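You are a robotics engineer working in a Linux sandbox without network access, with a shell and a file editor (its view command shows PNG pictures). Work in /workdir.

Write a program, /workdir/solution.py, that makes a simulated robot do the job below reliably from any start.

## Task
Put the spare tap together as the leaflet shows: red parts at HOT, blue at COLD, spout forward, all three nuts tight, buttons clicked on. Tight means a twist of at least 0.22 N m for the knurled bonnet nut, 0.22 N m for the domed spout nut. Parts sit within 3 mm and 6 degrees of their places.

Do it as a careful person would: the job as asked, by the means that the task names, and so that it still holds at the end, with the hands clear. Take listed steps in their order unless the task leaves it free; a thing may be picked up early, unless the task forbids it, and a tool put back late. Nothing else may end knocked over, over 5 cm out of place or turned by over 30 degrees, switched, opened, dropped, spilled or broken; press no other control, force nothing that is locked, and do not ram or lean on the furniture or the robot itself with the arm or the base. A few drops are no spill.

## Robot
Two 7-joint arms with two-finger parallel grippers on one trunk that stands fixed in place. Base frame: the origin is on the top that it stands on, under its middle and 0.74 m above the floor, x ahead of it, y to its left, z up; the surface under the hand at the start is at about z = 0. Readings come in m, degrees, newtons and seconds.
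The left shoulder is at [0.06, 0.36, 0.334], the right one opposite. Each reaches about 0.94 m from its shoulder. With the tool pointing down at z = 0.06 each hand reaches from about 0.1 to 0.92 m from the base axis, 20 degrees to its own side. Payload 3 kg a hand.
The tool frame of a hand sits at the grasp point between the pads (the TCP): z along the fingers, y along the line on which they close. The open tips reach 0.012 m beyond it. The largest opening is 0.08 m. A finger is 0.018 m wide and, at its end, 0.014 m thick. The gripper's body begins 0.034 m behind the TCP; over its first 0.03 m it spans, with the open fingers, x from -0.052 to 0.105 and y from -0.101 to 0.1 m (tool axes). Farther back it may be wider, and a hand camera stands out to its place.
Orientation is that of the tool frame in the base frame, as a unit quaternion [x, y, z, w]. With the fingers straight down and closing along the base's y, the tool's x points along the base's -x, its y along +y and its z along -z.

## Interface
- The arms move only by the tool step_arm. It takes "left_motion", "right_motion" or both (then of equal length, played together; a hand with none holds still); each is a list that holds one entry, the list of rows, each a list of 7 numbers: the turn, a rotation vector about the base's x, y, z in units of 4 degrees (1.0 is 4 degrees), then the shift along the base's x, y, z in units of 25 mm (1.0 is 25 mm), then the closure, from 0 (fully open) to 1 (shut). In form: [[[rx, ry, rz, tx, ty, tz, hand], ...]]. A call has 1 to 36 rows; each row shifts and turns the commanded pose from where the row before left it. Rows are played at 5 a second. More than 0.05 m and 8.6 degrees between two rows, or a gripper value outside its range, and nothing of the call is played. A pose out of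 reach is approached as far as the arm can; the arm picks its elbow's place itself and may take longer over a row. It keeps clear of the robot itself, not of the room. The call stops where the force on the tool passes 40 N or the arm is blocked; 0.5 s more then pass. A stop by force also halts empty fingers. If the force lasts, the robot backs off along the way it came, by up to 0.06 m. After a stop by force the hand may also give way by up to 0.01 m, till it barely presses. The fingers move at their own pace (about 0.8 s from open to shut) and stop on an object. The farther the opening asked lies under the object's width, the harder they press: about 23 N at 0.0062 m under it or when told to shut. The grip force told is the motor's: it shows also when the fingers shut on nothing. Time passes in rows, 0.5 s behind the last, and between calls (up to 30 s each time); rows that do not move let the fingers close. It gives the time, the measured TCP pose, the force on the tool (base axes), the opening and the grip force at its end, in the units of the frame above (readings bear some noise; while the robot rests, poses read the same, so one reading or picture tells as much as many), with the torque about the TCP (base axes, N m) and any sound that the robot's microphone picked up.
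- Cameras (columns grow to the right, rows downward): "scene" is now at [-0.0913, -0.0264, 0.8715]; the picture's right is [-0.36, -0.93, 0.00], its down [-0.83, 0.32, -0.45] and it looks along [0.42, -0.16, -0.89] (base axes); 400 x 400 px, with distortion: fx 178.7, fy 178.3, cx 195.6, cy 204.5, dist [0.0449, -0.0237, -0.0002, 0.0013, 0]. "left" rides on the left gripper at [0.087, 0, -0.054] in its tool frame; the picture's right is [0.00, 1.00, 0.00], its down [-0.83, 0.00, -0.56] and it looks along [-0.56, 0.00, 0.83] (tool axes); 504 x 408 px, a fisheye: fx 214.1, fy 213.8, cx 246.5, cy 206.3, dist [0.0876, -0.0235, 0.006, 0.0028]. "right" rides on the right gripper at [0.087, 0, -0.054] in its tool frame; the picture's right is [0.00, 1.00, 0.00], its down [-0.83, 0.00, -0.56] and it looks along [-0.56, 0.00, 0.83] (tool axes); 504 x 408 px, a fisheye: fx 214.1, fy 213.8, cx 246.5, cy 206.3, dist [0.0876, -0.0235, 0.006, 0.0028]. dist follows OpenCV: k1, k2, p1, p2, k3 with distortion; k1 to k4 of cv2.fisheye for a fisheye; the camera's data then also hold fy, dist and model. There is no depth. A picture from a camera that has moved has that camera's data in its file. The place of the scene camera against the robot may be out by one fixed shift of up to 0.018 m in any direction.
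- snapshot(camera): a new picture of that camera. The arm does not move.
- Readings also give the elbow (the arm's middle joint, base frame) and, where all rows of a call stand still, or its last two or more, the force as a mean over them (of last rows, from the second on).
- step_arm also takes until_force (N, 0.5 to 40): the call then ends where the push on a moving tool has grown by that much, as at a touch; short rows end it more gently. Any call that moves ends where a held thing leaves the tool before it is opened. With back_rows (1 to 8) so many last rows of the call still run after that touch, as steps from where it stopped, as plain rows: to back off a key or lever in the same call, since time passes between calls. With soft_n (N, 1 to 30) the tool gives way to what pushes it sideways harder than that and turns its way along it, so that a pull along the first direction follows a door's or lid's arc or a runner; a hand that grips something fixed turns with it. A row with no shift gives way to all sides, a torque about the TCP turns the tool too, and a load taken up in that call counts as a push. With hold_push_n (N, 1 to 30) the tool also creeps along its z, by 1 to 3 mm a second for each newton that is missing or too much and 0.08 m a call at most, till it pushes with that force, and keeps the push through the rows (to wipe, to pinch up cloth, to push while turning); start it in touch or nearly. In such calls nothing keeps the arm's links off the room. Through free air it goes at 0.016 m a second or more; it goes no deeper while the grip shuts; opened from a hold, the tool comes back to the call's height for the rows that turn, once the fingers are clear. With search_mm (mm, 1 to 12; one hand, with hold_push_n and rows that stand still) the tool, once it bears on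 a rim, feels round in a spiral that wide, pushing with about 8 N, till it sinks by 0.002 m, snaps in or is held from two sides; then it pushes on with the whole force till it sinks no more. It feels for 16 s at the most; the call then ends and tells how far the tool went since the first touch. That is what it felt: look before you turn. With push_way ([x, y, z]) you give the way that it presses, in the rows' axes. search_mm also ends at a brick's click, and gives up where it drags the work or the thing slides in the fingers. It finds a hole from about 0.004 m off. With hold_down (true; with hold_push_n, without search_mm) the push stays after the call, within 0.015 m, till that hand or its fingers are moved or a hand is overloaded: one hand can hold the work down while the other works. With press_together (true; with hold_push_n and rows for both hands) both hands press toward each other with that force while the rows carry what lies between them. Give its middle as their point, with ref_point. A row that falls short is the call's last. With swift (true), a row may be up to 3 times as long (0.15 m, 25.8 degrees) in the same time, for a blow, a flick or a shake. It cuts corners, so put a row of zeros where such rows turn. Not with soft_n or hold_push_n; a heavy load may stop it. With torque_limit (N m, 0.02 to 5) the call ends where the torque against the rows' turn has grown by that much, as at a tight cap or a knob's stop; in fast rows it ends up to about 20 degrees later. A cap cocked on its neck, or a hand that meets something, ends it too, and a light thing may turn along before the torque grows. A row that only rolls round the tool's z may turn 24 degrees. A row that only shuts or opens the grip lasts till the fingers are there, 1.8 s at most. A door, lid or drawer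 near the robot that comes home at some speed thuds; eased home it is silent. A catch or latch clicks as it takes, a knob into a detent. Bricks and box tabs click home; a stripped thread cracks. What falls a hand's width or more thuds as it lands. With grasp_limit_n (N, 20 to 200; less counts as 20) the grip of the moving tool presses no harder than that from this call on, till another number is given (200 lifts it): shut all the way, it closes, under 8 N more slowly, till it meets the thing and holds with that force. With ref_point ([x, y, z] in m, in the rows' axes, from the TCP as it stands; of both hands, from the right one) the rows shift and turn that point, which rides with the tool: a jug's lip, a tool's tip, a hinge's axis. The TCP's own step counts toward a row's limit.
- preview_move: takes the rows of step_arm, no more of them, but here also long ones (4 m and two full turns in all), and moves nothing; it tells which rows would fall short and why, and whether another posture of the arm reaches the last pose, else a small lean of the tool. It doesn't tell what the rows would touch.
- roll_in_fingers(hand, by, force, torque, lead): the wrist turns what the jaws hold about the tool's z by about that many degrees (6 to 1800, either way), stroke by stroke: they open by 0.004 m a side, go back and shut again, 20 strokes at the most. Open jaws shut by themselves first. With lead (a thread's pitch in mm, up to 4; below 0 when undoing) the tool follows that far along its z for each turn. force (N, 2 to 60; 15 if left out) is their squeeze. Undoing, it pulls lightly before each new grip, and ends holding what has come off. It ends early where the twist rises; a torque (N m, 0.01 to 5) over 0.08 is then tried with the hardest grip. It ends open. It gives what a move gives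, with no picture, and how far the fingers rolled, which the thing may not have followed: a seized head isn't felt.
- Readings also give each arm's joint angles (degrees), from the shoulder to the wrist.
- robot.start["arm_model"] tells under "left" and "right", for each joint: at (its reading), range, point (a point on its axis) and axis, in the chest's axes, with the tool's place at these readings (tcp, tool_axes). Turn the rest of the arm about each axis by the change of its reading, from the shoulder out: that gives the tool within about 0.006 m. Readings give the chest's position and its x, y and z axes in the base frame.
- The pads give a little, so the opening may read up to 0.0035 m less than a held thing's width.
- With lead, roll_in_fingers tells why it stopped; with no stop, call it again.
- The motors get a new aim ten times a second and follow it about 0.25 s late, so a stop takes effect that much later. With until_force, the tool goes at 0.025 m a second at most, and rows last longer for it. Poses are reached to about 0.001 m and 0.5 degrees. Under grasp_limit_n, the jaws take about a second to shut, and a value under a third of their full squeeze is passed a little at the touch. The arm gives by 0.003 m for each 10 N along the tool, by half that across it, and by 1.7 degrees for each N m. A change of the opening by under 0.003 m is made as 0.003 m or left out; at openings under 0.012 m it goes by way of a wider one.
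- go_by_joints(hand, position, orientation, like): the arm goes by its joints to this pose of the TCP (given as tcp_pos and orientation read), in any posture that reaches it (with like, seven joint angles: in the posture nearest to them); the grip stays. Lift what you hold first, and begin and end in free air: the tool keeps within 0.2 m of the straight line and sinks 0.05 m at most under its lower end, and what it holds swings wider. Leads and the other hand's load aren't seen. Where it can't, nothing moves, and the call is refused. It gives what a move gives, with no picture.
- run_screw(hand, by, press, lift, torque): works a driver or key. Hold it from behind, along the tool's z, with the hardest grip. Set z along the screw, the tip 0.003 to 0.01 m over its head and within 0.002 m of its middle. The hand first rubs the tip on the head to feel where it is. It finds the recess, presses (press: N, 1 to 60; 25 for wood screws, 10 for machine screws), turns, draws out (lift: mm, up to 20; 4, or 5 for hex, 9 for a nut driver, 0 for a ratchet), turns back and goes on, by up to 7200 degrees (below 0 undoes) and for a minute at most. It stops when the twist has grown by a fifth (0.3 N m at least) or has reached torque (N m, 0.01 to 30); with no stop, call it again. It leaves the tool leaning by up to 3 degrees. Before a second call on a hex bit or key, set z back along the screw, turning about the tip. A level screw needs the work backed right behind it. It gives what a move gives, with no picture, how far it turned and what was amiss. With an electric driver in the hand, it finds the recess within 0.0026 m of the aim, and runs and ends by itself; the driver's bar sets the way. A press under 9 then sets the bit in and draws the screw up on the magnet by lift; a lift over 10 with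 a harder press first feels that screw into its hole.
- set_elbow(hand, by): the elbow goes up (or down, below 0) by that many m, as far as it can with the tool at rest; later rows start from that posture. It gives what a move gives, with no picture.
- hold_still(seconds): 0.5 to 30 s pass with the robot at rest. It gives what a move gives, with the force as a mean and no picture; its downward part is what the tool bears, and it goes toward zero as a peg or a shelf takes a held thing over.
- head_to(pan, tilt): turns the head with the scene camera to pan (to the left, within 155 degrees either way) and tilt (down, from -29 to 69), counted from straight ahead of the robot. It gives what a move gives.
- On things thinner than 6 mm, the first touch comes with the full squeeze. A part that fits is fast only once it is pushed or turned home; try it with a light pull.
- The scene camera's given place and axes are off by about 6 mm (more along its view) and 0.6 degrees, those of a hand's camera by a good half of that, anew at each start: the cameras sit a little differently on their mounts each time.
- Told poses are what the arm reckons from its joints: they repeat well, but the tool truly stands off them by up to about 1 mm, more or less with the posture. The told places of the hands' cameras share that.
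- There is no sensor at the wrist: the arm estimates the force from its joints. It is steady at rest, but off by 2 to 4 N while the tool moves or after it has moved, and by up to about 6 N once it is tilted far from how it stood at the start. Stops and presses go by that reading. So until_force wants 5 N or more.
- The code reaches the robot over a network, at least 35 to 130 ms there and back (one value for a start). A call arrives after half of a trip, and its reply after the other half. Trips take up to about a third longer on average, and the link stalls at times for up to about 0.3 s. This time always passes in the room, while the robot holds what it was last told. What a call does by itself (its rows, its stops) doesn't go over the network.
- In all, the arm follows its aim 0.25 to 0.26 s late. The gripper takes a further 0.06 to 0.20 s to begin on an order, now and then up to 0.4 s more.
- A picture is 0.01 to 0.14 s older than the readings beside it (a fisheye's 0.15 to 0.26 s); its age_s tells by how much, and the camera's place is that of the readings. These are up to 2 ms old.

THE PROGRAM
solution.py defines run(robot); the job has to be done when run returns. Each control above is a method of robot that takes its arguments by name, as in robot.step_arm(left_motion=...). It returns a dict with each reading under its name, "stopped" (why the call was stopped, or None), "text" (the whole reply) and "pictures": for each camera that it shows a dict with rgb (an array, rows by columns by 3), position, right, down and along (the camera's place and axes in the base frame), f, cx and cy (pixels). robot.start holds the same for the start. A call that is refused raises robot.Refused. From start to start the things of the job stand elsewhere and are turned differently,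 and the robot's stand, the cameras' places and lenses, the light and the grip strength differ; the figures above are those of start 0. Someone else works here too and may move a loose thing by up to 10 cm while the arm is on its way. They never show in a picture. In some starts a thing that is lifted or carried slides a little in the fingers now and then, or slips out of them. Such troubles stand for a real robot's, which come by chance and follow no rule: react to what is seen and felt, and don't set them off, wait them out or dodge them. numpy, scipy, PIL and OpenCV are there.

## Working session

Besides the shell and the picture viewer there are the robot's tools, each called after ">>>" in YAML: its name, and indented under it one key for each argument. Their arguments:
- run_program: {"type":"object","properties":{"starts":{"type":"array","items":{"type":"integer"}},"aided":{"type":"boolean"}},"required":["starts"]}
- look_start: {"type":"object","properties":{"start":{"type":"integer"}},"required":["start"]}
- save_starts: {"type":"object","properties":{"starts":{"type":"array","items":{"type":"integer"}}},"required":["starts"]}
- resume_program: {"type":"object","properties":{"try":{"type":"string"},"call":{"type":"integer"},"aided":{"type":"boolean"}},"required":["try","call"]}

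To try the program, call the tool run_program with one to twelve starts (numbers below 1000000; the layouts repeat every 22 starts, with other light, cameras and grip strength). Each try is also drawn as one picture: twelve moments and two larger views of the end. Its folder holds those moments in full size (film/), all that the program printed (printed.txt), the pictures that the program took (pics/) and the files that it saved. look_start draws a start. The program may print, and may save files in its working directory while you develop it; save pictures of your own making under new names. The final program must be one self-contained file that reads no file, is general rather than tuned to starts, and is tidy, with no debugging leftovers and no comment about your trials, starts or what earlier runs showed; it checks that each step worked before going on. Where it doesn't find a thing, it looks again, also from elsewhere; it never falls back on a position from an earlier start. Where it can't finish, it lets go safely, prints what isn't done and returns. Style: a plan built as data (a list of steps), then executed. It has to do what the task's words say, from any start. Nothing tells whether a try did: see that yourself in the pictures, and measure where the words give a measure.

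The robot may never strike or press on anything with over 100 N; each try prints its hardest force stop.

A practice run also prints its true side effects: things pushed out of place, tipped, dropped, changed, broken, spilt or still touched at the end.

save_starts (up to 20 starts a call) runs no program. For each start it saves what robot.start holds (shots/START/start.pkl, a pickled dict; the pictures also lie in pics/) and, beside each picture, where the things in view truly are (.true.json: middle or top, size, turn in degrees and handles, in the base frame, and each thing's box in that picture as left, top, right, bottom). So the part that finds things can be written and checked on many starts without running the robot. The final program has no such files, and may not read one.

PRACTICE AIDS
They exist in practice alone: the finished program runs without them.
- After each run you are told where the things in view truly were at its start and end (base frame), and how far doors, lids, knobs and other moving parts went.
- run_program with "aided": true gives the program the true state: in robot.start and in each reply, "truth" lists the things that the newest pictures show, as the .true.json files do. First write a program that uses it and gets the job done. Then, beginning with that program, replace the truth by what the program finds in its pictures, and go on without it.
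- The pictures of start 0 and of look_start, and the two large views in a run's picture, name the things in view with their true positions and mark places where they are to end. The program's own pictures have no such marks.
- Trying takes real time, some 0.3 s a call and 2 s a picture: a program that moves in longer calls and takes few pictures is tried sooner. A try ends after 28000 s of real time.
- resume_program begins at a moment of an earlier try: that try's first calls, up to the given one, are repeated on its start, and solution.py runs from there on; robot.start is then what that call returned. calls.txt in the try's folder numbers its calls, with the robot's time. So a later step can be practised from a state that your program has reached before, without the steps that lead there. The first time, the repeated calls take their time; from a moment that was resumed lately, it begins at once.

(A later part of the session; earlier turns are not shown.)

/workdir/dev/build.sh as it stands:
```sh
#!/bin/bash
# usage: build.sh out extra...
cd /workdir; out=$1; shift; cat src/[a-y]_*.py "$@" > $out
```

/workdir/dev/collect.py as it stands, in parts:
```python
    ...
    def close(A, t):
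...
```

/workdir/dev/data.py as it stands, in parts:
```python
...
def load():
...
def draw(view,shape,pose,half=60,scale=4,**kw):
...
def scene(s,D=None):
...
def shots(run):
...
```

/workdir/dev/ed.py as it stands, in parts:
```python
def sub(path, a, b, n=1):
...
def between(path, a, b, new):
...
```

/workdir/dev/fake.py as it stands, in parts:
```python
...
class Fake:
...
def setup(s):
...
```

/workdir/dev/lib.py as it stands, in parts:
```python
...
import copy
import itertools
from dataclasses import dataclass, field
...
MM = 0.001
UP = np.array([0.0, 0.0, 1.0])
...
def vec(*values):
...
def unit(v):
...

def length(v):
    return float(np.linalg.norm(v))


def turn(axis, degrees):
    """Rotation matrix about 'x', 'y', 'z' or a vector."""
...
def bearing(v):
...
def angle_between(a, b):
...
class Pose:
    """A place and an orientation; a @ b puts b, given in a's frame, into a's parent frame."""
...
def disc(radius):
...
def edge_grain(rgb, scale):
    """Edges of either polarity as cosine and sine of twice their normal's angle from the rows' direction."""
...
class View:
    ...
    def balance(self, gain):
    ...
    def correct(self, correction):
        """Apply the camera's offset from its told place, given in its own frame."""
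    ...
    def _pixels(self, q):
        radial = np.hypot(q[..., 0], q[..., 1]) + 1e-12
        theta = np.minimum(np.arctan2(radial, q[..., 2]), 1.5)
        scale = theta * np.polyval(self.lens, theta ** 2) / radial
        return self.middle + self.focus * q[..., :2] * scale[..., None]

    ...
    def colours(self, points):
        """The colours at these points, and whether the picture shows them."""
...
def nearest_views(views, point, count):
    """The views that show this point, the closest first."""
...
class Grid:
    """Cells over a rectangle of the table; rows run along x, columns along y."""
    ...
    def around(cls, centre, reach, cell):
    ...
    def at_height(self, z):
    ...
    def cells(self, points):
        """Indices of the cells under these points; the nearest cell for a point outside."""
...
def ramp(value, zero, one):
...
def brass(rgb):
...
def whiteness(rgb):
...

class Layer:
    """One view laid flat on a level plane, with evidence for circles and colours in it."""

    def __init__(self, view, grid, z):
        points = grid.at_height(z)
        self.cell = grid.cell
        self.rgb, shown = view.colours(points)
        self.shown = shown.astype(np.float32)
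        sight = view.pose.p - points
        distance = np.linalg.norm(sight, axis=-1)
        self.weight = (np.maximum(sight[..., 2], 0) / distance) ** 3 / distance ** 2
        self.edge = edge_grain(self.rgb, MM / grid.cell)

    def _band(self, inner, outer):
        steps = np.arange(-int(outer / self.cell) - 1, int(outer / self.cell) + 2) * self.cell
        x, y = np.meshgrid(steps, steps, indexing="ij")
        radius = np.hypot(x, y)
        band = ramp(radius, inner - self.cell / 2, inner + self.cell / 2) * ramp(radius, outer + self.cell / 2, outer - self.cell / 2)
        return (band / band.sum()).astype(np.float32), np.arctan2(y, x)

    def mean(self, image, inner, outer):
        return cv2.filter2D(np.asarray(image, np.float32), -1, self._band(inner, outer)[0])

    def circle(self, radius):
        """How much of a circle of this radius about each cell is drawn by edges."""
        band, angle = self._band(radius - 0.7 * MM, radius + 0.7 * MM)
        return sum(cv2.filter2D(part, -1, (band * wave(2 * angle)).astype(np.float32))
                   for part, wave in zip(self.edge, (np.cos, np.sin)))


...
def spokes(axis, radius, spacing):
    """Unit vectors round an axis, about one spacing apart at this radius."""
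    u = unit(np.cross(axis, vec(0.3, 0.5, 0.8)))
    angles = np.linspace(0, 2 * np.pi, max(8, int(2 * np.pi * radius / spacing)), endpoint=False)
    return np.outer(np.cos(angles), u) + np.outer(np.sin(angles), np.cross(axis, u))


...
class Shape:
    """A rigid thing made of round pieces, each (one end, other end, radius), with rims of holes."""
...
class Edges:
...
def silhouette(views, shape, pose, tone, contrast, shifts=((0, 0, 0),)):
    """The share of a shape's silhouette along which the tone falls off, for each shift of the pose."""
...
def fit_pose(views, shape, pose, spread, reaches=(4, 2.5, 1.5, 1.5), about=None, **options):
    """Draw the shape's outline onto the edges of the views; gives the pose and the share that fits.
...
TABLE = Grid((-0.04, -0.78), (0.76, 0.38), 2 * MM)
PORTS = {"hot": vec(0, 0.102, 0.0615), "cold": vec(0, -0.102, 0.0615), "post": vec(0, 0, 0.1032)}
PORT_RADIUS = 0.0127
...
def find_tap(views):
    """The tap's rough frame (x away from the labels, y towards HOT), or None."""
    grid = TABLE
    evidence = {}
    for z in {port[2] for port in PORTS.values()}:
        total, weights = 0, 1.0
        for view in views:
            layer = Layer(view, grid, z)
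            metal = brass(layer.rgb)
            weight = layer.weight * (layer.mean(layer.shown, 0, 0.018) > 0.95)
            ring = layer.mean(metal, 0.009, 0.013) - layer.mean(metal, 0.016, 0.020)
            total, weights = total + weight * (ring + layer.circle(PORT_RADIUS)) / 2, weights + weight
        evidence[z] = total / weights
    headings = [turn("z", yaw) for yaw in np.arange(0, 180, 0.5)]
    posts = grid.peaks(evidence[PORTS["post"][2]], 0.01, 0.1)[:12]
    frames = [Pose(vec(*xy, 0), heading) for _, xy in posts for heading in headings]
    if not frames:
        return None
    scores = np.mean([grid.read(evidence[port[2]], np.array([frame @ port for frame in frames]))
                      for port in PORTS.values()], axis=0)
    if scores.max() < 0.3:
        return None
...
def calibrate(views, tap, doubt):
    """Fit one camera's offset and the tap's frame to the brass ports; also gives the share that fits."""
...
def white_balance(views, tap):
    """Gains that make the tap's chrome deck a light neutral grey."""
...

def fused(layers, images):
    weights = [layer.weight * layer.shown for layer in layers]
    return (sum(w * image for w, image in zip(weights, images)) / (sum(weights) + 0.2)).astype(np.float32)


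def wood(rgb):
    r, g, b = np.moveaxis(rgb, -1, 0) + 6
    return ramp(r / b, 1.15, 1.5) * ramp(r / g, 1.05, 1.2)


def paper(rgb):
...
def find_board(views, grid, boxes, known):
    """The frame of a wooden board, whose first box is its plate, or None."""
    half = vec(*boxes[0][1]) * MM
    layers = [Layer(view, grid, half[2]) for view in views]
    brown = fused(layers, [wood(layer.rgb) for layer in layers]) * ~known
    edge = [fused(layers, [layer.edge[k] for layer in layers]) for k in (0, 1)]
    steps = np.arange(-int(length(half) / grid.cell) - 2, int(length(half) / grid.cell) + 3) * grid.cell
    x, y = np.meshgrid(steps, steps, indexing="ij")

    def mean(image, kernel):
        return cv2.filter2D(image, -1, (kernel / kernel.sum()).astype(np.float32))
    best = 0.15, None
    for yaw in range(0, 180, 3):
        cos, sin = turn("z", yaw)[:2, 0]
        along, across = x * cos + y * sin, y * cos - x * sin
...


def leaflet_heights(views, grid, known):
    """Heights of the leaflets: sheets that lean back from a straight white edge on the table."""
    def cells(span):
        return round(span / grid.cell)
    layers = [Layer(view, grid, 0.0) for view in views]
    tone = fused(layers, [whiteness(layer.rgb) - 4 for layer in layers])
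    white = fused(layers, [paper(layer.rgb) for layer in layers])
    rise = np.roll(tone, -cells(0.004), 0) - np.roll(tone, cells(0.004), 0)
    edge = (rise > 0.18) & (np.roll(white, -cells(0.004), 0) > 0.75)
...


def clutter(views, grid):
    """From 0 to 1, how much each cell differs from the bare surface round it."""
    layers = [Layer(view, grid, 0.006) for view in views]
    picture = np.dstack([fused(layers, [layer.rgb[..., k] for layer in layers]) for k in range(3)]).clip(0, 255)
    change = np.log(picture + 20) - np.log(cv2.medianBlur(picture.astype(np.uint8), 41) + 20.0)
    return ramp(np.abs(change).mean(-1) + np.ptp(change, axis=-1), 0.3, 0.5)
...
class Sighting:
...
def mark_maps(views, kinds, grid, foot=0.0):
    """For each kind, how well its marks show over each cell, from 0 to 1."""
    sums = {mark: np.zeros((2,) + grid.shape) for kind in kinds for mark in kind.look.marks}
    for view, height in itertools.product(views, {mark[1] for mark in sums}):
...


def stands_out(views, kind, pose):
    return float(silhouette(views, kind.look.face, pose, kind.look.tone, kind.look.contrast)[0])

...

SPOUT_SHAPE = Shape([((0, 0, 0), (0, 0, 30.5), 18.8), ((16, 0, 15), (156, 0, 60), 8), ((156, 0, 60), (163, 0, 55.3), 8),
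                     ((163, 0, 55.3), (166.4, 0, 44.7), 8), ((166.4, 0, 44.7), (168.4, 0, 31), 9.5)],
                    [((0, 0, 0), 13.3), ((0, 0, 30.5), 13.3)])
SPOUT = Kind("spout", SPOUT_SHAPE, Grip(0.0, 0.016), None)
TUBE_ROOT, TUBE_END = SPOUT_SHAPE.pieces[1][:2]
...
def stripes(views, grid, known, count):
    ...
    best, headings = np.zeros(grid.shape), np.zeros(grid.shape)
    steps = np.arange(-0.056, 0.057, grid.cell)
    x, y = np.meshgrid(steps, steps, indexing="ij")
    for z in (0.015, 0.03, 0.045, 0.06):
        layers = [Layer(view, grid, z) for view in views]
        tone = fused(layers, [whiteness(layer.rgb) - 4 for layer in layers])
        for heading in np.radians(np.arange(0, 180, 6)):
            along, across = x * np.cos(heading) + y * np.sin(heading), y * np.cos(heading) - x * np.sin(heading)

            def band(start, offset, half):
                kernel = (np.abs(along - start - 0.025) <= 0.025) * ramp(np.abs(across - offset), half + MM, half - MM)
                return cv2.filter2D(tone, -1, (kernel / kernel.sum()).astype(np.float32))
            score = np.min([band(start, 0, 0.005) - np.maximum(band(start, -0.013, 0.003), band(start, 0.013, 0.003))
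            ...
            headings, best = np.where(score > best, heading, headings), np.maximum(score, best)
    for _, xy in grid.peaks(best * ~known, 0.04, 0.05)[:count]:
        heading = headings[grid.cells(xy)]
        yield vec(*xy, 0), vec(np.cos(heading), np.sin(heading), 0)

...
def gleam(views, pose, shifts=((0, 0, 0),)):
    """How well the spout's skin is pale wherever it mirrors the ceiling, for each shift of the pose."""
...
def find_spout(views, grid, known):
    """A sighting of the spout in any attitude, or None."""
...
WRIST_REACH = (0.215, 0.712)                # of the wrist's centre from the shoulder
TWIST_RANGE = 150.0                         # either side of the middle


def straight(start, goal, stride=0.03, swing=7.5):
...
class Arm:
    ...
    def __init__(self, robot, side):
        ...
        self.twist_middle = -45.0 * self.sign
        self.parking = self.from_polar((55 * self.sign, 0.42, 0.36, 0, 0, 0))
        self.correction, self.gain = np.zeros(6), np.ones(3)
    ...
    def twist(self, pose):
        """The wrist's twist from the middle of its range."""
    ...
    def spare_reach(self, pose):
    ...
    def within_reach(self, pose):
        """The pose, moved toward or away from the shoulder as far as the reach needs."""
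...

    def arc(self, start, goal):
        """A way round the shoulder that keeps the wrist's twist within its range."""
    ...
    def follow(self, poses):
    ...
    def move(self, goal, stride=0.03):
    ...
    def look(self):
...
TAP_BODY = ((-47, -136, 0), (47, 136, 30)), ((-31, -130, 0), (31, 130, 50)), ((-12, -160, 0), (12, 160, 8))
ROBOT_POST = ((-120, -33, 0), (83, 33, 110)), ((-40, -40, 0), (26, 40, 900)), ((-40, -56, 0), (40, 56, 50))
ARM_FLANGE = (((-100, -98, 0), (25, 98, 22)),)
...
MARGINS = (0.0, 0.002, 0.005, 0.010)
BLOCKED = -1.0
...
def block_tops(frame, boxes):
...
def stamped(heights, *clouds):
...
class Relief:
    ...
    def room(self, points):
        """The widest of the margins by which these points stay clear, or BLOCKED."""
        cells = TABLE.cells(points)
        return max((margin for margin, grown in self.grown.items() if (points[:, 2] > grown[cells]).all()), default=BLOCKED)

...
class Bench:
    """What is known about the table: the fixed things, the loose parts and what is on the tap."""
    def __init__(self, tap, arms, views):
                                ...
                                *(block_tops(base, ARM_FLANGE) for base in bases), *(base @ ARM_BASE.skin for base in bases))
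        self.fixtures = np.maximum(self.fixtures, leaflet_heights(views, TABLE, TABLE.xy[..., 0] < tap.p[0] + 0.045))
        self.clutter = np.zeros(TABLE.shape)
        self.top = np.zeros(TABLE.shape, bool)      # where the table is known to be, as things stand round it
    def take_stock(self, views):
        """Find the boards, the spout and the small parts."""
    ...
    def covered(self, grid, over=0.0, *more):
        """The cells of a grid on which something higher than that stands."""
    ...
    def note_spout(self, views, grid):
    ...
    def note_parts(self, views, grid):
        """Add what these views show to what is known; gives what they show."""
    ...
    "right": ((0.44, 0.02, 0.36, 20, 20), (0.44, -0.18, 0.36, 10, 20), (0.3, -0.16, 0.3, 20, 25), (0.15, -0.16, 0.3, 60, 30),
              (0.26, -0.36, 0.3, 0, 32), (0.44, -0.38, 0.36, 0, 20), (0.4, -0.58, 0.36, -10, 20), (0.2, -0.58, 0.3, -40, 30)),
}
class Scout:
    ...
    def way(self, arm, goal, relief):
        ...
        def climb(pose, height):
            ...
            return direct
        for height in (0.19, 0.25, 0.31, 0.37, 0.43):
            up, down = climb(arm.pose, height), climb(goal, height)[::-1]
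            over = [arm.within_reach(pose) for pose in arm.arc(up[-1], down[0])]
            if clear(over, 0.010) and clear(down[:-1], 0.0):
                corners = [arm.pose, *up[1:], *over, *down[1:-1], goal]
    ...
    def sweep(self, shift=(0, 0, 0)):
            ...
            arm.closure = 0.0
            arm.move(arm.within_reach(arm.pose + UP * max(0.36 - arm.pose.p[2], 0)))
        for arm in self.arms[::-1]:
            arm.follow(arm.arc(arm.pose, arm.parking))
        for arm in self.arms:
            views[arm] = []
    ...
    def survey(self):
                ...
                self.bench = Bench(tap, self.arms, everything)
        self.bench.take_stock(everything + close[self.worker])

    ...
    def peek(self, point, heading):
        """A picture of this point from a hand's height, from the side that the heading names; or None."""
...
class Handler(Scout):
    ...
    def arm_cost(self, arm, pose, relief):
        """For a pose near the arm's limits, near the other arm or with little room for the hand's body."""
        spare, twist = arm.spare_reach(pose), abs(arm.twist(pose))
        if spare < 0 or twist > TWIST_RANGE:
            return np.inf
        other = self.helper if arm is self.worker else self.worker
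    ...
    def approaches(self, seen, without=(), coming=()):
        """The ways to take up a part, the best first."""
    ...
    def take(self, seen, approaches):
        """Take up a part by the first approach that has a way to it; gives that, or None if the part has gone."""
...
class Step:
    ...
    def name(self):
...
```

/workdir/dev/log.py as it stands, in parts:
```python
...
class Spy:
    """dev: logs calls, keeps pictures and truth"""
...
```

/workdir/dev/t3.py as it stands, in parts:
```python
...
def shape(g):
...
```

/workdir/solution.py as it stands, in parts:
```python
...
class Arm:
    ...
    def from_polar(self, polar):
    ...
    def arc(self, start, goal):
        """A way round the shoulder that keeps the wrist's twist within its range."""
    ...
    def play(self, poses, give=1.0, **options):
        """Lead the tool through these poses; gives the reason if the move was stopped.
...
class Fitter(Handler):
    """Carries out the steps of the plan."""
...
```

>>> resume_program:
  try: "029_start5"
  call: 42

```text
start 5: the program crashed; ended at 69 s after 2 calls; force stops 0; side effects: none; picture: runs/032_start5/film.png
truly, at the start (base frame, m): rubber valve seat middle [0.304, 0.069, 0.006], turned 167.0 degrees; red cartridge middle [0.237, 0.111, 0.03], turned 160.0 degrees; acrylic knob middle [0.077, -0.165, 0.016], turned 84.0 degrees; rubber valve seat middle [0.296, -0.01, 0.006], turned 4.0 degrees; blue cartridge middle [0.399, 0.13, 0.03], turned -3.0 degrees; acrylic knob middle [0.288, -0.071, 0.016], turned -149.0 degrees; nylon bearing ring middle [0.156, -0.152, 0.004], turned 76.0 degrees; nylon bearing ring middle [0.198, -0.262, 0.004], turned 11.0 degrees; swivel spout middle [0.256,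 -0.348, 0.029], turned 179.0 degrees; knurled bonnet nut middle [0.136, 0.112, 0.008], turned 93.0 degrees; red index button middle [0.245, -0.143, 0.005], turned -40.0 degrees; knurled bonnet nut middle [0.343, 0.249, 0.008], turned -145.0 degrees; blue index button middle [0.314, -0.218, 0.005], turned 23.0 degrees; domed spout nut middle [0.368, 0.069, 0.013], turned -62.0 degrees; tap leaflet middle [0.565, -0.152, 0.133], turned -94.0 degrees; can opener leaflet middle [0.579, 0.44, 0.133], turned -90.0 degrees
truly, at the end (base frame, m): red cartridge middle [0.237, 0.111, 0.03], turned 160.0 degrees; acrylic knob middle [0.077, -0.165, 0.016], turned 84.0 degrees; rubber valve seat middle [0.296, -0.01, 0.006], turned 4.0 degrees; blue cartridge middle [0.399, 0.13, 0.03], turned -3.0 degrees; acrylic knob middle [0.288, -0.071, 0.016], turned -149.0 degrees; nylon bearing ring middle [0.156, -0.152, 0.004], turned 76.0 degrees; nylon bearing ring middle [0.198, -0.262, 0.004], turned 11.0 degrees; swivel spout middle [0.256, -0.348, 0.029], turned 179.0 degrees; knurled bonnet nut middle [0.136, 0.112, 0.008], turned 93.0 degrees; red index button middle [0.245, -0.143, 0.005], turned -40.0 degrees; knurled bonnet nut middle [0.343, 0.249, 0.008], turned -145.0 degrees; blue index button middle [0.314, -0.218, 0.005], turned 23.0 degrees; domed spout nut middle [0.368, 0.069, 0.013], turned -62.0 degrees; spout rest middle [0.288, -0.36, 0.023], turned -93.0 degrees; motor rotor middle [0.26, 0.807, 0.046], turned -90.0 degrees; can opener shell middle [0.26, 0.608, 0.054], turned -90.0 degrees
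Traceback (most recent call last):
  File "solution.py", line 1935, in run
    a.follow(a.arc(a.pose, camera_at(vec(0.3, y, 0.4), pointing_down(150, 45)))); a.look()
    ~~~~~~~~^^^^^^^^^^^^^^^^^^^^^^^^^^^^^^^^^^^^^^^^^^^^^^^^^^^^^^^^^^^^^^^^^^^^
  File "solution.py", line 1017, in follow
    raise Trouble(f"the {self.side} arm fell short of its aim")
<run_path>.Trouble: the right arm fell short of its aim
```

```bash
cd /workdir; cat > dev/r2.py <<'E'


def run(robot):
    global SPY
    SPY = Spy(robot); f = Fitter(SPY); a = f.arms[1]; out = []
    a.play(a.arc(a.pose, a.from_polar((-10, .35, .3, 0, 0, 45)))); a.play(a.arc(a.pose, a.from_polar((-110, .35, .3, 0, 0, 45))))
    b = f.arms[0]; b.play(b.arc(b.pose, b.from_polar((110, .35, .3, 0, 0, -45))))
    for pan in (-40, 40):
        robot.head_to(pan=pan, tilt=25); out.append(robot.snapshot(camera='scene')['pictures']['scene'])
    pickle.dump(out, open('scene.pkl', 'wb'))
    cv2.imwrite('two.png', np.hstack([cv2.resize(out[0]['rgb'][140:340, 110:310], (600, 600)), cv2.resize(out[1]['rgb'], (600, 600))])[..., ::-1])
E
dev/build.sh solution.py dev/log.py dev/r2.py
```

```text
(no output)
```

>>> resume_program:
  try: "029_start5"
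  call: 42

```text
start 5: the program ran to its end; ended at 77 s after 7 calls; force stops 0; side effects: none; picture: runs/033_start5/film.png
truly, at the start (base frame, m): rubber valve seat middle [0.304, 0.069, 0.006], turned 167.0 degrees; red cartridge middle [0.237, 0.111, 0.03], turned 160.0 degrees; acrylic knob middle [0.077, -0.165, 0.016], turned 84.0 degrees; rubber valve seat middle [0.296, -0.01, 0.006], turned 4.0 degrees; blue cartridge middle [0.399, 0.13, 0.03], turned -3.0 degrees; acrylic knob middle [0.288, -0.071, 0.016], turned -149.0 degrees; nylon bearing ring middle [0.156, -0.152, 0.004], turned 76.0 degrees; nylon bearing ring middle [0.198, -0.262, 0.004], turned 11.0 degrees; swivel spout middle [0.256, -0.348, 0.029], turned 179.0 degrees; knurled bonnet nut middle [0.136, 0.112, 0.008], turned 93.0 degrees; red index button middle [0.245, -0.143, 0.005], turned -40.0 degrees; knurled bonnet nut middle [0.343, 0.249, 0.008], turned -145.0 degrees; blue index button middle [0.314, -0.218, 0.005], turned 23.0 degrees; domed spout nut middle [0.368, 0.069, 0.013], turned -62.0 degrees; tap leaflet middle [0.565, -0.152, 0.133], turned -94.0 degrees; can opener leaflet middle [0.579, 0.44, 0.133], turned -90.0 degrees
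truly, at the end (base frame, m): rubber valve seat middle [0.304, 0.069, 0.006], turned 167.0 degrees; blue cartridge middle [0.399, 0.13, 0.03], turned -3.0 degrees; spray diverter middle [0.237, 0.194, 0.017], turned -7.0 degrees; swivel spout middle [0.256, -0.348, 0.029], turned 179.0 degrees; knurled bonnet nut middle [0.343, 0.249, 0.008], turned -145.0 degrees; domed spout nut middle [0.368, 0.069, 0.013], turned -62.0 degrees; motor rotor middle [0.26, 0.807, 0.046], turned -90.0 degrees; can opener shell middle [0.26, 0.608, 0.054], turned -90.0 degrees
```

View /workdir/runs/033_start5/two.png

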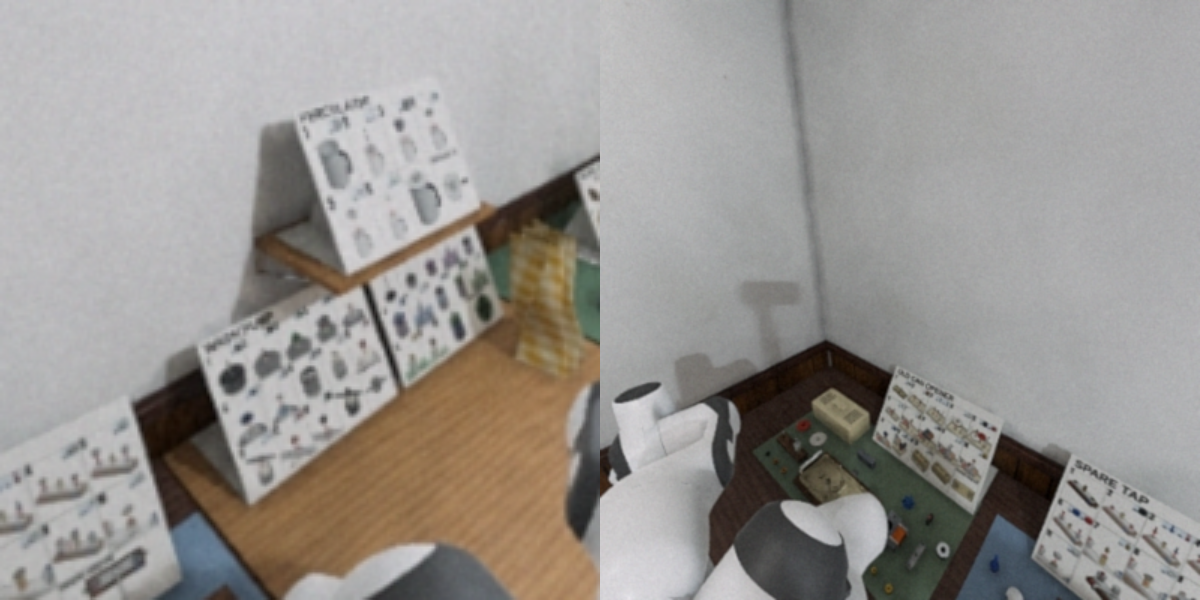

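```bash
cd /workdir; python - <<'E'
import pickle,numpy as np,cv2
np.set_printoptions(precision=3,suppress=True)
o=pickle.load(open('runs/033_start5/scene.pkl','rb'))
def ray(c,u,v):
    K=np.array([[c['f'],0,c['cx']],[0,c['fy'],c['cy']],[0,0,1]]); x,y=cv2.undistortPoints(np.array([[[u,v]]],float),K,np.array(c['dist']))[0,0]
    return np.array(c['position']),x*np.array(c['right'])+y*np.array(c['down'])+np.array(c['along'])
def hit(c,uv,ax,val):
    p,d=ray(c,*uv); return p+d*(val-p[ax])/d[ax]
A=lambda u,v:(110+u/3,140+v/3); B=lambda u,v:((u-600)/1.5,v/1.5)
w=hit(o[0],A(165,457),2,0); print('table back corner',w,'pump foot',hit(o[0],A(249,503),2,0), 'corner left', hit(o[1],B(830,365),2,0))
for X in (w[0],w[0]+.02):
    r=hit(o[0],A(257,240),0,X); print('shelf rear',r,'front',hit(o[0],A(340,286),2,r[2]),'leaflet foot',hit(o[0],A(348,274),2,r[2]),'top',hit(o[0],A(298,113),2,r[2]+.265),'far',hit(o[0],A(495,205),2,r[2]))
E
```

```text
table back corner [ 0.651 -0.449  0.   ] pump foot [ 0.471 -0.512  0.   ] corner left [0.676 1.147 0.   ]
shelf rear [ 0.651 -0.682  0.397] front [ 0.446 -0.689  0.397] leaflet foot [ 0.462 -0.726  0.397] top [ 0.57  -0.701  0.662] far [ 0.442 -1.165  0.397]
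shelf rear [ 0.671 -0.699  0.382] front [ 0.46  -0.706  0.382] leaflet foot [ 0.476 -0.744  0.382] top [ 0.605 -0.735  0.647] far [ 0.456 -1.195  0.382]
```

```bash
cd /workdir; cp -r src /tmp/src_old; cp dev/lib.py dev/lib_old.py; PYTHONPATH=dev python - <<'E'
from ed import *
between('src/b_view.py','class Layer:',None,'''@functools.lru_cache(maxsize=None)
def band(inner, outer, cell):
    """A kernel that takes the mean between two radii, and the bearing of each of its cells."""
    steps = np.arange(-int(outer / cell) - 1, int(outer / cell) + 2) * cell
    x, y = np.meshgrid(steps, steps, indexing="ij")
    kernel = ramp(np.hypot(x, y), inner - cell / 2, inner + cell / 2) * ramp(np.hypot(x, y), outer + cell / 2, outer - cell / 2)
    return (kernel / kernel.sum()).astype(np.float32), np.arctan2(y, x).astype(np.float32)


class Layer:
    """One view laid flat on level points, with evidence for circles and colours in it."""

    def __init__(self, view, points, cell):
        self.cell = cell
        self.rgb, self.shown = view.colours(points)

    @functools.cached_property
    def edge(self):
        return edge_grain(self.rgb, MM / self.cell)

    def mean(self, image, inner, outer):
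        return cv2.filter2D(np.asarray(image, np.float32), -1, band(inner, outer, self.cell)[0])

    def circle(self, radius):
        """How much of a circle of this radius about each cell is drawn by edges."""
        kernel, angle = band(radius - 0.7 * MM, radius + 0.7 * MM, self.cell)
        return sum(cv2.filter2D(part, -1, kernel * wave(2 * angle)) for part, wave in zip(self.edge, (np.cos, np.sin)))


def fuse(views, grid, z, measure, count=1, margin=0.0, doubt=0.2):
    """The mean of the maps that measure makes of each view's layer at this height; near and steep views count most."""
    def worth(view, points):
        sight = view.pose.p - points
        return np.maximum(sight[..., 2], 0) ** 3 / np.square(sight).sum(-1) ** 2.5
    points = grid.at_height(z).astype(np.float32)
    total, weights = np.zeros((count,) + grid.shape, np.float32), np.full(grid.shape, doubt, np.float32)
    for view in views:
        useful = np.argwhere(view.colours(points[::8, ::8])[1] & (worth(view, points[::8, ::8]) > 0.7)) * 8
        if len(useful):
            window = tuple(slice(max(low - 12, 0), high + 12) for low, high in zip(useful.min(0), useful.max(0)))
            layer = Layer(view, points[window], grid.cell)
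            weight = worth(view, points[window]) * cv2.erode(layer.shown.astype(np.uint8), disc(int(margin / grid.cell)))
            total[:, window[0], window[1]] += weight * measure(layer)
            weights[window] += weight
    return total / weights


class Turned:
    """A grid's maps turned so that their rows run along a heading, where strips are quickly summed."""

    def __init__(self, grid, heading):
        self.grid, self.side = grid, int(np.hypot(*grid.shape))
        R = turn("z", -heading)[:2, :2]
        self.matrix = np.column_stack([R, vec(*grid.shape[::-1]) / 2 - R @ vec(self.side, self.side) / 2])

    def of(self, image):
        return cv2.warpAffine(image, self.matrix, (self.side,) * 2, flags=cv2.INTER_LINEAR | cv2.WARP_INVERSE_MAP)

    def back(self, image):
        return cv2.warpAffine(image, self.matrix, self.grid.shape[::-1])

    def strip(self, image, half, offset=(0, 0)):
        """The mean over a rectangle of these half sides (along, across), so far from each cell."""
        size = [2 * int(side / self.grid.cell) + 1 for side in half[::-1]]
        return np.roll(cv2.blur(image, size), [-round(shift / self.grid.cell) for shift in offset], (0, 1))


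''')
sub('src/a_head.py','import itertools','import functools\nimport itertools')
sub('src/b_view.py',"theta * np.polyval(self.lens, theta ** 2) / radial","theta * np.polyval(self.lens, theta * theta) / radial")
between('src/c_tap.py','    grid = TABLE\n    evidence','    headings =','''    def port_likeness(layer):
        metal = brass(layer.rgb)
        return (layer.mean(metal, 0.009, 0.013) - layer.mean(metal, 0.016, 0.020) + layer.circle(PORT_RADIUS)) / 2
    grid = TABLE
    evidence = {z: fuse(views, grid, z, port_likeness, margin=0.016, doubt=1.0)[0] for z in {port[2] for port in PORTS.values()}}
''')
between('src/c_tz_room.py','def fused(','def wood(','')
between('src/c_tz_room.py','    layers = [Layer(view, grid, half[2])','def leaflet_heights','''    brown, *edge = fuse(views, grid, half[2], lambda layer: [wood(layer.rgb), *layer.edge], 3)
    best = 0.15, None
    for yaw in range(0, 180, 3):
        turned, (cos, sin) = Turned(grid, yaw), turn("z", 2 * yaw)[:2, 0]
        facing, plate = turned.of(np.float32(edge[0] * cos + edge[1] * sin)), turned.of(brown * ~known)
        sides = [-turned.strip(facing, (half[0], 0.002), (0, side * half[1])).clip(-1, 0) for side in (1, -1)]
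        ends = sum(turned.strip(facing, (0.002, half[1]), (side * half[0], 0)) for side in (1, -1)).clip(0, 2) / 2
        inside, share = turned.strip(plate, half[:2]), np.prod(half[:2] / (half[:2] + 0.01))
        round_it = (turned.strip(plate, half[:2] + 0.01) - share * inside) / (1 - share)
        score = turned.back(np.float32(np.cbrt(sides[0] * sides[1] * ends) * inside ** 2 * (1.2 - round_it)))
        if score.max() > best[0]:
            best = score.max(), Pose(vec(*grid.xy.reshape(-1, 2)[score.argmax()], 0), turn("z", yaw))
    return best[1]


''')
between('src/c_tz_room.py','    layers = [Layer(view, grid, 0.0)','    rise = np.roll','''    tone, white = fuse(views, grid, 0.0, lambda layer: [whiteness(layer.rgb) - 4, paper(layer.rgb)], 2)
''')
between('src/c_tz_room.py','    layers = [Layer(view, grid, 0.006)','    change = np.log','''    picture = np.dstack(fuse(views, grid, 0.006, lambda layer: np.moveaxis(layer.rgb, -1, 0), 3)).clip(0, 255)
''')
open('/workdir/src/c_tz_room.py','a').write('\n\n')
between('src/d_parts.py','    sums = {mark','def stands_out','''    def show(layer, marks):
        tones = {tone: tone(layer.rgb) for tone in {mark[0] for mark in marks}}
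        return [np.tanh((layer.mean(tones[tone], *vec(*inside) * MM) - layer.mean(tones[tone], *vec(*outside) * MM)) / contrast)
                for tone, _, inside, outside, contrast in marks]
    every, maps = {mark for kind in kinds for mark in kind.look.marks}, {}
    for height in {mark[1] for mark in every}:
        marks = [mark for mark in every if mark[1] == height]
        shown = fuse(views, grid, foot + height * MM, functools.partial(show, marks=marks), len(marks), 0.018, 0.5)
        maps.update(zip(marks, shown.clip(0)))
    return {kind: np.prod([maps[mark] for mark in kind.look.marks], axis=0) ** (1 / len(kind.look.marks)) for kind in kinds}


''')
between('src/e_spout.py','    steps = np.arange(-0.056','    for _, xy in grid.peaks','''    for z in (0.015, 0.03, 0.045, 0.06):
        pale = fuse(views, grid, z, lambda layer: whiteness(layer.rgb) - 4)[0]
        for heading in range(0, 180, 6):
            turned = Turned(grid, heading)
            tone = turned.of(pale)
            ridge = turned.strip(tone, (0.025, 0.005)) - np.maximum(*(turned.strip(tone, (0.025, 0.003), (0, side)) for side in (-0.0131, 0.0131)))
            score = turned.back(np.minimum(*(turned.strip(ridge, (0, 0), (end, 0)) for end in (-0.025, 0.025))))
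            headings, best = np.where(score > best, heading, headings), np.maximum(score, best)
''')
sub('src/e_spout.py','''        heading = headings[grid.cells(xy)]
        yield vec(*xy, 0), vec(np.cos(heading), np.sin(heading), 0)''','''        yield vec(*xy, 0), turn("z", headings[grid.cells(xy)])[:, 0]''')
between('src/e_spout.py','SPOUT_SHAPE =','SPOUT = Kind','''SPOUT_SHAPE = Shape([((0, 0, 0), (0, 0, 29.8), 18.85), ((16, 0, 14.4), (158, 0, 60), 8), ((158, 0, 60), (163, 0, 55.3), 8),
                     ((163, 0, 55.3), (165.4, 0, 44.7), 8), ((165.4, 0, 44.7), (166.4, 0, 31), 9.7)],
                    [((0, 0, 0), 13.8), ((0, 0, 29.8), 13.8)])
''')
E
dev/build.sh dev/lib.py; cd dev; python t24.py; cat > t25.py <<'E'
from data import *
import lib_old as O, lib as N
from fake import Fake
V=shots('029_start'+sys.argv[1]); S=[v for v in V if v.tag=='sweep']; C=[v for v in V if v.tag!='sweep' and v.side=='right']
for L in (O,N):
    f=L.Fitter(Fake(pickle.load(open(f'/workdir/shots/{sys.argv[1]}/start.pkl','rb'))))
    tap=L.find_tap(S)
    if L is O: g=white_balance(S,tap); [v.balance(g) for v in V]; cor,tap,sh=calibrate(C,tap,.005); [v.correct(cor) for v in V if v.side=='right']
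    b=L.Bench(tap,f.arms,S); print([(x.p[:2],round(bearing(x.R[:,0]))) for bx in (L.CARTRIDGE_HOLDER,L.SPOUT_REST) for x in [L.find_board(S+C,L.TABLE,bx,b.covered(L.TABLE))] if x]); b.take_stock(S+C)
    print(' '.join(f'{x.kind.name.split()[-1]}:{x.score:.2f}({x.pose.p[0]*1000:.0f},{x.pose.p[1]*1000:.0f})' for x in b.loose))
E
python t25.py 2
```

```text
rss0 124
21 views 252
tap cpu 2.3 wall 3.3 rss 279
bench cpu 0.8 wall 0.8 rss 296
cal cpu 0.3 wall 0.3 rss 296
board cpu 3.6 wall 4.8 rss 299
clutter cpu 0.7 wall 0.7 rss 299
spout cpu 14.0 wall 14.5 rss 301
parts cpu 12.8 wall 14.2 rss 305
approaches cpu 29.4 wall 29.5 rss 305
[(array([ 0.25, -0.07]), 90), (array([ 0.32, -0.44]), 9)]
spout:0.30(267,-558) nut:0.91(315,136) ring:0.90(324,-172) ring:0.89(171,-305) nut:0.81(442,154) button:0.80(344,-233) knob:0.79(151,-5) seat:0.79(328,191) nut:0.75(325,60) cartridge:0.74(428,2) button:0.66(351,-347) seat:0.65(431,89) knob:0.63(608,101) cartridge:0.49(173,-69) seat:0.44(292,-493) seat:0.41(336,353) diverter:0.40(256,-301) diverter:0.34(239,311)
[(array([ 0.25, -0.07]), 90), (array([ 0.32, -0.44]), 9)]
spout:0.31(267,-558) nut:0.92(315,136) ring:0.90(324,-172) ring:0.89(171,-305) nut:0.82(442,154) button:0.80(344,-233) seat:0.79(328,191) knob:0.78(151,-5) nut:0.75(325,60) cartridge:0.74(428,2) button:0.66(351,-347) seat:0.65(431,89) knob:0.63(608,101) cartridge:0.49(173,-69) seat:0.45(340,349) seat:0.45(292,-493) diverter:0.41(256,-301) diverter:0.34(239,311)
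```

```bash
cd /workdir/dev; cat > t26.py <<'E'
from fake import *
import cProfile,pstats
f=setup(4); pr=cProfile.Profile(); pr.enable(); [f.approaches(x) for x in f.bench.loose]; pr.disable()
import io; s=io.StringIO(); pstats.Stats(pr,stream=s).sort_stats('cumtime').print_stats(14); print('\n'.join(l[:40]+l[-32:] for l in s.getvalue().split('\n')[6:22]))
V=shots('029_start2'); [v.balance(white_balance([v for v in V if v.side=='right'],Pose(vec(.44,-.2,0)))) for v in V]
pr=cProfile.Profile(); pr.enable(); f.bench.note_spout(V,TABLE); f.bench.note_parts(V,TABLE); pr.disable()
s=io.StringIO(); pstats.Stats(pr,stream=s).sort_stats('tottime').print_stats(12); print('\n'.join(l[:40]+l[-32:] for l in s.getvalue().split('\n')[6:20]))
E
python t26.py
```

```text
       17    0.004    0.000   15.258    kdir/dev/lib.py:1439(approaches)
     3351    0.199    0.000   15.028    4 /workdir/dev/lib.py:1406(rate)
     8750    0.134    0.000   10.803    orkdir/dev/lib.py:1430(arm_cost)
     6457    0.203    0.000    5.066    rkdir/dev/lib.py:1108(body_room)
    16568    0.083    0.000    4.305    0 /workdir/dev/lib.py:1103(room)
    15207    0.282    0.000    3.183    0 /workdir/dev/lib.py:957(wrist)
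     8750    0.023    0.000    3.104    0 /workdir/dev/lib.py:953(twist)
     8750    0.408    0.000    3.081    0 /workdir/dev/lib.py:938(polar)
    39164    0.973    0.000    3.071    mpy/_core/numeric.py:1556(cross)
    16694    0.054    0.000    2.725    0 {built-in method builtins.max}
    42760    2.350    0.000    2.670    rkdir/dev/lib.py:1106(<genexpr>)
     8750    0.035    0.000    2.047    kdir/dev/lib.py:964(spare_reach)
   117492    0.532    0.000    1.905    /_core/numeric.py:1482(moveaxis)
    21232    0.820    0.000    1.696    0 /workdir/dev/lib.py:226(cells)


      714    5.096    0.007    5.096    007    5.096    0.007 {filter2D}
    12177    4.348    0.000    5.420    /workdir/dev/lib.py:171(_pixels)
     8678    3.322    0.000    3.322     0.000    3.322    0.000 {remap}
      546    2.304    0.004    3.252    6 /workdir/dev/lib.py:302(worth)
    14043    1.818    0.000    1.822    00 /workdir/dev/lib.py:82(local)
    98949    1.636    0.000    1.636    educe' of 'numpy.ufunc' objects}
    52154    1.150    0.000    3.754    mpy/_core/numeric.py:1556(cross)
      600    1.118    0.002    1.118      0.002    1.118    0.002 {blur}
       13    1.067    0.082   19.960    35 /workdir/dev/lib.py:300(fuse)
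   315086    0.963    0.000    1.476    ic.py:1420(normalize_axis_tuple)
    12177    0.872    0.000    1.063    _polynomial_impl.py:711(polyval)
     2510    0.795    0.000    1.749    1 /workdir/dev/lib.py:393(hides)
```

```bash
cd /workdir; sed -i 's/np\.cross(/cross(/g' src/*.py; PYTHONPATH=dev python - <<'E'
from ed import *
sub('src/a_head.py','def length(v):','''def cross(a, b):
    return a[..., [1, 2, 0]] * b[..., [2, 0, 1]] - a[..., [2, 0, 1]] * b[..., [1, 2, 0]]


def length(v):''')
sub('src/h_bench.py','''        cells = TABLE.cells(points)
        return max((margin for margin, grown in self.grown.items() if (points[:, 2] > grown[cells]).all()), default=BLOCKED)''',
'''        cells, heights = np.ravel_multi_index(TABLE.cells(points), TABLE.shape), points[:, 2]
        return next((margin for margin in MARGINS[::-1] if (heights > self.grown[margin].take(cells)).all()), BLOCKED)''')
sub('src/j_handle.py','''        spare, twist = arm.spare_reach(pose), abs(arm.twist(pose))
        if spare < 0 or twist > TWIST_RANGE:
''','''        if (spare := arm.spare_reach(pose)) < 0 or (twist := abs(arm.twist(pose))) > TWIST_RANGE:
''')
# room keep-outs
sub('src/h_bench.py','ROBOT_POST =','WALL_AND_SHELF = ((260, -700, 0), (400, 800, 900)), ((45, -700, 0), (260, -530, 900))      # from the tap\nROBOT_POST =')
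sub('src/h_bench.py','''        self.fixtures = np.maximum(self.fixtures, leaflet_heights(views, TABLE, TABLE.xy[..., 0] < tap.p[0] + 0.045))
''','''        self.fixtures = stamped(np.maximum(self.fixtures, leaflet_heights(views, TABLE, TABLE.xy[..., 0] < tap.p[0] + 0.045)),
                                block_tops(Pose(tap.p), WALL_AND_SHELF))
''')
sub('src/g_arm.py',"self.from_polar((55 * self.sign, 0.42, 0.36, 0, 0, 0))","self.from_polar((60 * self.sign, TUCKED, 0.36, 0, 0, 0))")
sub('src/g_arm.py',"TWIST_RANGE = 150.0                         # either side of the middle\n","TWIST_RANGE = 150.0                         # either side of the middle\nTUCKED = 0.36                               # from the shoulder, for a swing round it\n")
sub('src/g_arm.py','''    def arc(self, start, goal):''','''    def tucked(self, pose):
        """The pose, drawn in toward the shoulder."""
        offset = (pose.p - self.shoulder) * (1, 1, 0)
        return self.within_reach(pose + unit(offset) * min(TUCKED - length(offset), 0))

    def arc(self, start, goal):''')
sub('src/i_scout.py','''        for height in (0.19, 0.25, 0.31, 0.37, 0.43):
            up, down = climb(arm.pose, height), climb(goal, height)[::-1]
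            over = [arm.within_reach(pose) for pose in arm.arc(up[-1], down[0])]
''','''        for tuck, height in itertools.product((False, True), (0.19, 0.25, 0.31, 0.37, 0.43)):
            up, down = climb(arm.pose, height), climb(goal, height)[::-1]
            stops = [up[-1], arm.tucked(up[-1]), arm.tucked(down[0]), down[0]] if tuck else [up[-1], down[0]]
            over = [arm.within_reach(pose) for a, b in zip(stops, stops[1:]) for pose in arm.arc(a, b)]
''')
sub('src/i_scout.py','''            arm.move(arm.within_reach(arm.pose + UP * max(0.36 - arm.pose.p[2], 0)))
''','''            arm.move(arm.within_reach(arm.pose + UP * max(0.36 - arm.pose.p[2], 0)))
            arm.move(arm.tucked(arm.pose))
''')
sub('src/i_scout.py',"(0.26, -0.36, 0.3, 0, 32), (0.44, -0.38, 0.36, 0, 20), (0.4, -0.58, 0.36, -10, 20), (0.2, -0.58, 0.3, -40, 30)),",
 "(0.44, -0.38, 0.36, 0, 20), (0.26, -0.36, 0.3, 0, 32), (0.2, -0.58, 0.3, -40, 30)),")
sub('src/i_scout.py','''            arm.follow(arm.arc(arm.pose, arm.parking))
        return views''','''            arm.move(arm.tucked(arm.pose))
            arm.follow(arm.arc(arm.pose, arm.parking))
        return views''')
sub('src/i_scout.py','''        self.bench.take_stock(everything + close[self.worker])''','''        beyond = self.peek(tap @ vec(0, -0.26, 0), 180)
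        self.bench.take_stock(everything + close[self.worker] + [beyond] * bool(beyond))''')
E
dev/build.sh dev/lib.py; cd dev; cat > t27.py <<'E'
from data import *
D=load(); out=[]
for s in map(int,sys.argv[1:]):
    V,tap,T,C=scene(s,D); t=[t for t in T if 'swivel' in t['name']][0]; G=Grid.around(t['centre'],.2,.002)
    for name,W in (('sp',[v for v in V if v.tag=='spout' and v.side=='right'][:3]),('sv',[v for v in V if v.tag in('survey','calib')])):
        if len(W)<2: continue
        t0=time.time(); seen=find_spout(W,G,np.zeros(G.shape,bool))
        print(s,name,len(W),seen and (round(seen.score,2),t['tilt'],round(angle_between(seen.pose.R[:,2],UP)),((t['centre']-seen.pose@vec(.08,0,.036))*1000).round().tolist()),'%.0fs'%(time.time()-t0),end='; ')
        if name=='sp' and seen: out+=[draw(v,SPOUT_SHAPE,seen.pose,half=130,scale=1) for v in W]
    print()
if len(out)>=6: cv2.imwrite('/tmp/a.png',np.vstack([np.hstack(out[i:i+3]) for i in range(0,len(out)-2,3)][:3])[...,::-1])
E
python t27.py 4 17 7 1 3 8 10 11 13
```

```text
4 sp 3 (0.22, 5, 59, [-202.0, 156.0, 16.0]) 5s; 4 sv 20 (0.3, 5, 6, [-1.0, 1.0, -0.0]) 9s; 
17 sp 3 (0.28, 18, 154, [-203.0, -120.0, 26.0]) 5s; 17 sv 20 (0.36, 18, 19, [1.0, -0.0, 1.0]) 9s; 
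7 sp 3 None 5s; 7 sv 20 None 9s; 
1 sp 3 (0.22, 61, 66, [-0.0, -0.0, -2.0]) 5s; 1 sv 20 (0.32, 61, 62, [-0.0, 1.0, 0.0]) 9s; 
3 sp 3 (0.23, 17, 16, [-0.0, -1.0, -1.0]) 5s; 3 sv 20 (0.26, 17, 17, [0.0, -1.0, -1.0]) 9s; 
8 sp 3 (0.29, 61, 140, [-198.0, -156.0, 18.0]) 5s; 8 sv 20 (0.3, 61, 62, [1.0, 1.0, -0.0]) 9s; 
10 sp 3 (0.32, 108, 107, [1.0, -1.0, 0.0]) 6s; 10 sv 20 (0.24, 108, 64, [-198.0, -100.0, 10.0]) 8s; 
11 sp 3 (0.4, 168, 168, [1.0, -1.0, 2.0]) 4s; 11 sv 20 (0.37, 168, 168, [3.0, -1.0, 2.0]) 9s; 
13 sp 3 None 6s; 13 sv 20 (0.3, 13, 14, [-1.0, -0.0, 2.0]) 10s; 
```

View /tmp/a.png

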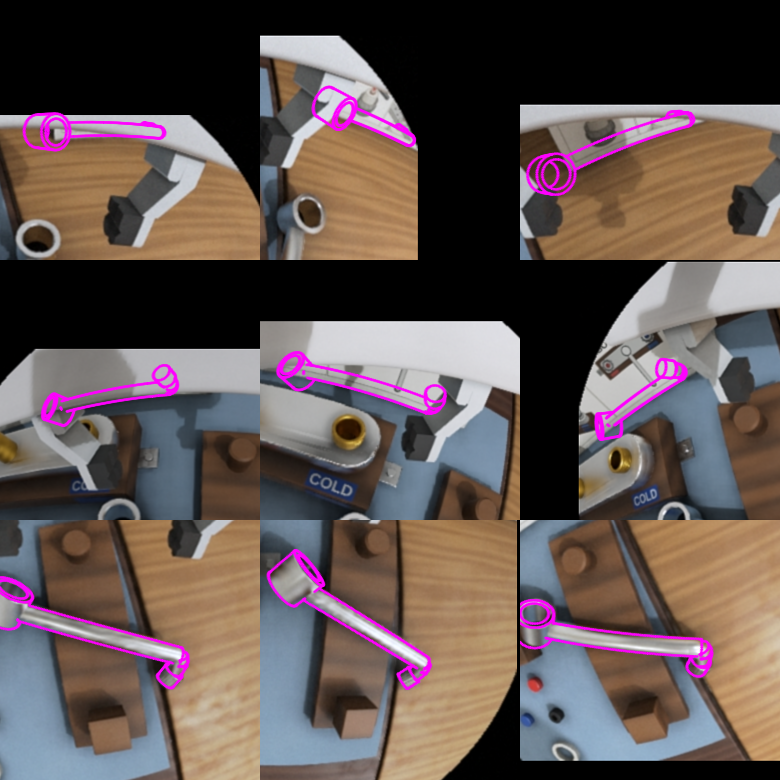

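```bash
cd /workdir/dev; cat > t28.py <<'E'
from data import *
import lib
D=load(); out=[]
def feats(views,pose):
    pose,share=fit_pose(views,SPOUT_SHAPE,pose,[0.005]*3+[0.15]*3,(4,2.5,1.5,1.5))
    sil=silhouette(views,SPOUT_SHAPE,pose,whiteness,.25)[0]; sp=silhouette(views,SPOUT_SHAPE,pose,paper,.5)[0]
    R.append((share,gleam(views,pose)[0],sil,sp,pose)); return Sighting(SPOUT,pose,share*R[-1][1])
lib.fit_spout=feats
for s in map(int,sys.argv[1:]):
    V,tap,T,C=scene(s,D); t=[t for t in T if 'swivel' in t['name']][0]; G=Grid.around(t['centre'],.2,.002)
    for name,W in (('sp',[v for v in V if v.tag=='spout' and v.side=='right'][:3]),('sv',[v for v in V if v.tag in('survey','calib')])):
        R=[]; find_spout(W,G,np.zeros(G.shape,bool))
        good=[r for r in R if length(t['centre']-r[4]@vec(.08,0,.036))<.006]; bad=[r for r in R if length(t['centre']-r[4]@vec(.08,0,.036))>=.012]
        f=lambda L:L and np.array(max(L,key=lambda r:r[0]*r[1])[:4]).round(2).tolist()
        print(s,name,'good',f(good),'bad',f(bad),end='; ')
        if s==7: out+=[draw(v,SPOUT_SHAPE,max(R,key=lambda r:r[0]*r[1]*r[2])[4],half=130,scale=1) for v in nearest_views(W,vec(*t['centre']),3)]
    print()
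cv2.imwrite('/tmp/a.png',np.hstack(out[:4])[...,::-1])
E
python t28.py 4 17 7 1 3 8 10 11 13
```

```text
4 sp good [0.24, 0.9, 0.76, 0.36] bad [0.32, 0.7, 0.49, 0.44]; 4 sv good [0.33, 0.9, 0.76, 0.53] bad [0.12, 0.61, 0.17, 0.1]; 
17 sp good [0.24, 0.63, 0.56, 0.4] bad [0.29, 0.96, 0.39, 0.33]; 17 sv good [0.41, 0.87, 0.85, 0.58] bad [0.21, 0.78, 0.32, 0.29]; 
7 sp good [] bad [0.14, 0.8, 0.45, 0.12]; 7 sv good [] bad [0.19, 0.69, 0.4, 0.33]; 
1 sp good [0.23, 0.95, 0.71, 0.43] bad [0.16, 0.77, 0.39, 0.25]; 1 sv good [0.32, 1.0, 0.74, 0.5] bad [0.19, 0.42, 0.33, 0.1]; 
3 sp good [0.31, 0.74, 0.78, 0.43] bad [0.19, 0.96, 0.28, 0.17]; 3 sv good [0.34, 0.79, 0.76, 0.47] bad [0.23, 0.87, 0.29, 0.23]; 
8 sp good [0.26, 0.99, 0.78, 0.47] bad [0.3, 0.96, 0.41, 0.28]; 8 sv good [0.31, 0.97, 0.77, 0.55] bad [0.23, 0.91, 0.27, 0.22]; 
10 sp good [0.32, 0.99, 0.67, 0.41] bad [0.32, 0.96, 0.54, 0.37]; 10 sv good [] bad [0.25, 0.96, 0.37, 0.32]; 
11 sp good [0.4, 0.99, 0.82, 0.42] bad []; 11 sv good [0.38, 0.99, 0.8, 0.46] bad [0.24, 0.76, 0.49, 0.29]; 
13 sp good [] bad [0.24, 0.69, 0.59, 0.37]; 13 sv good [0.37, 0.81, 0.8, 0.56] bad [0.16, 0.79, 0.32, 0.17]; 
```

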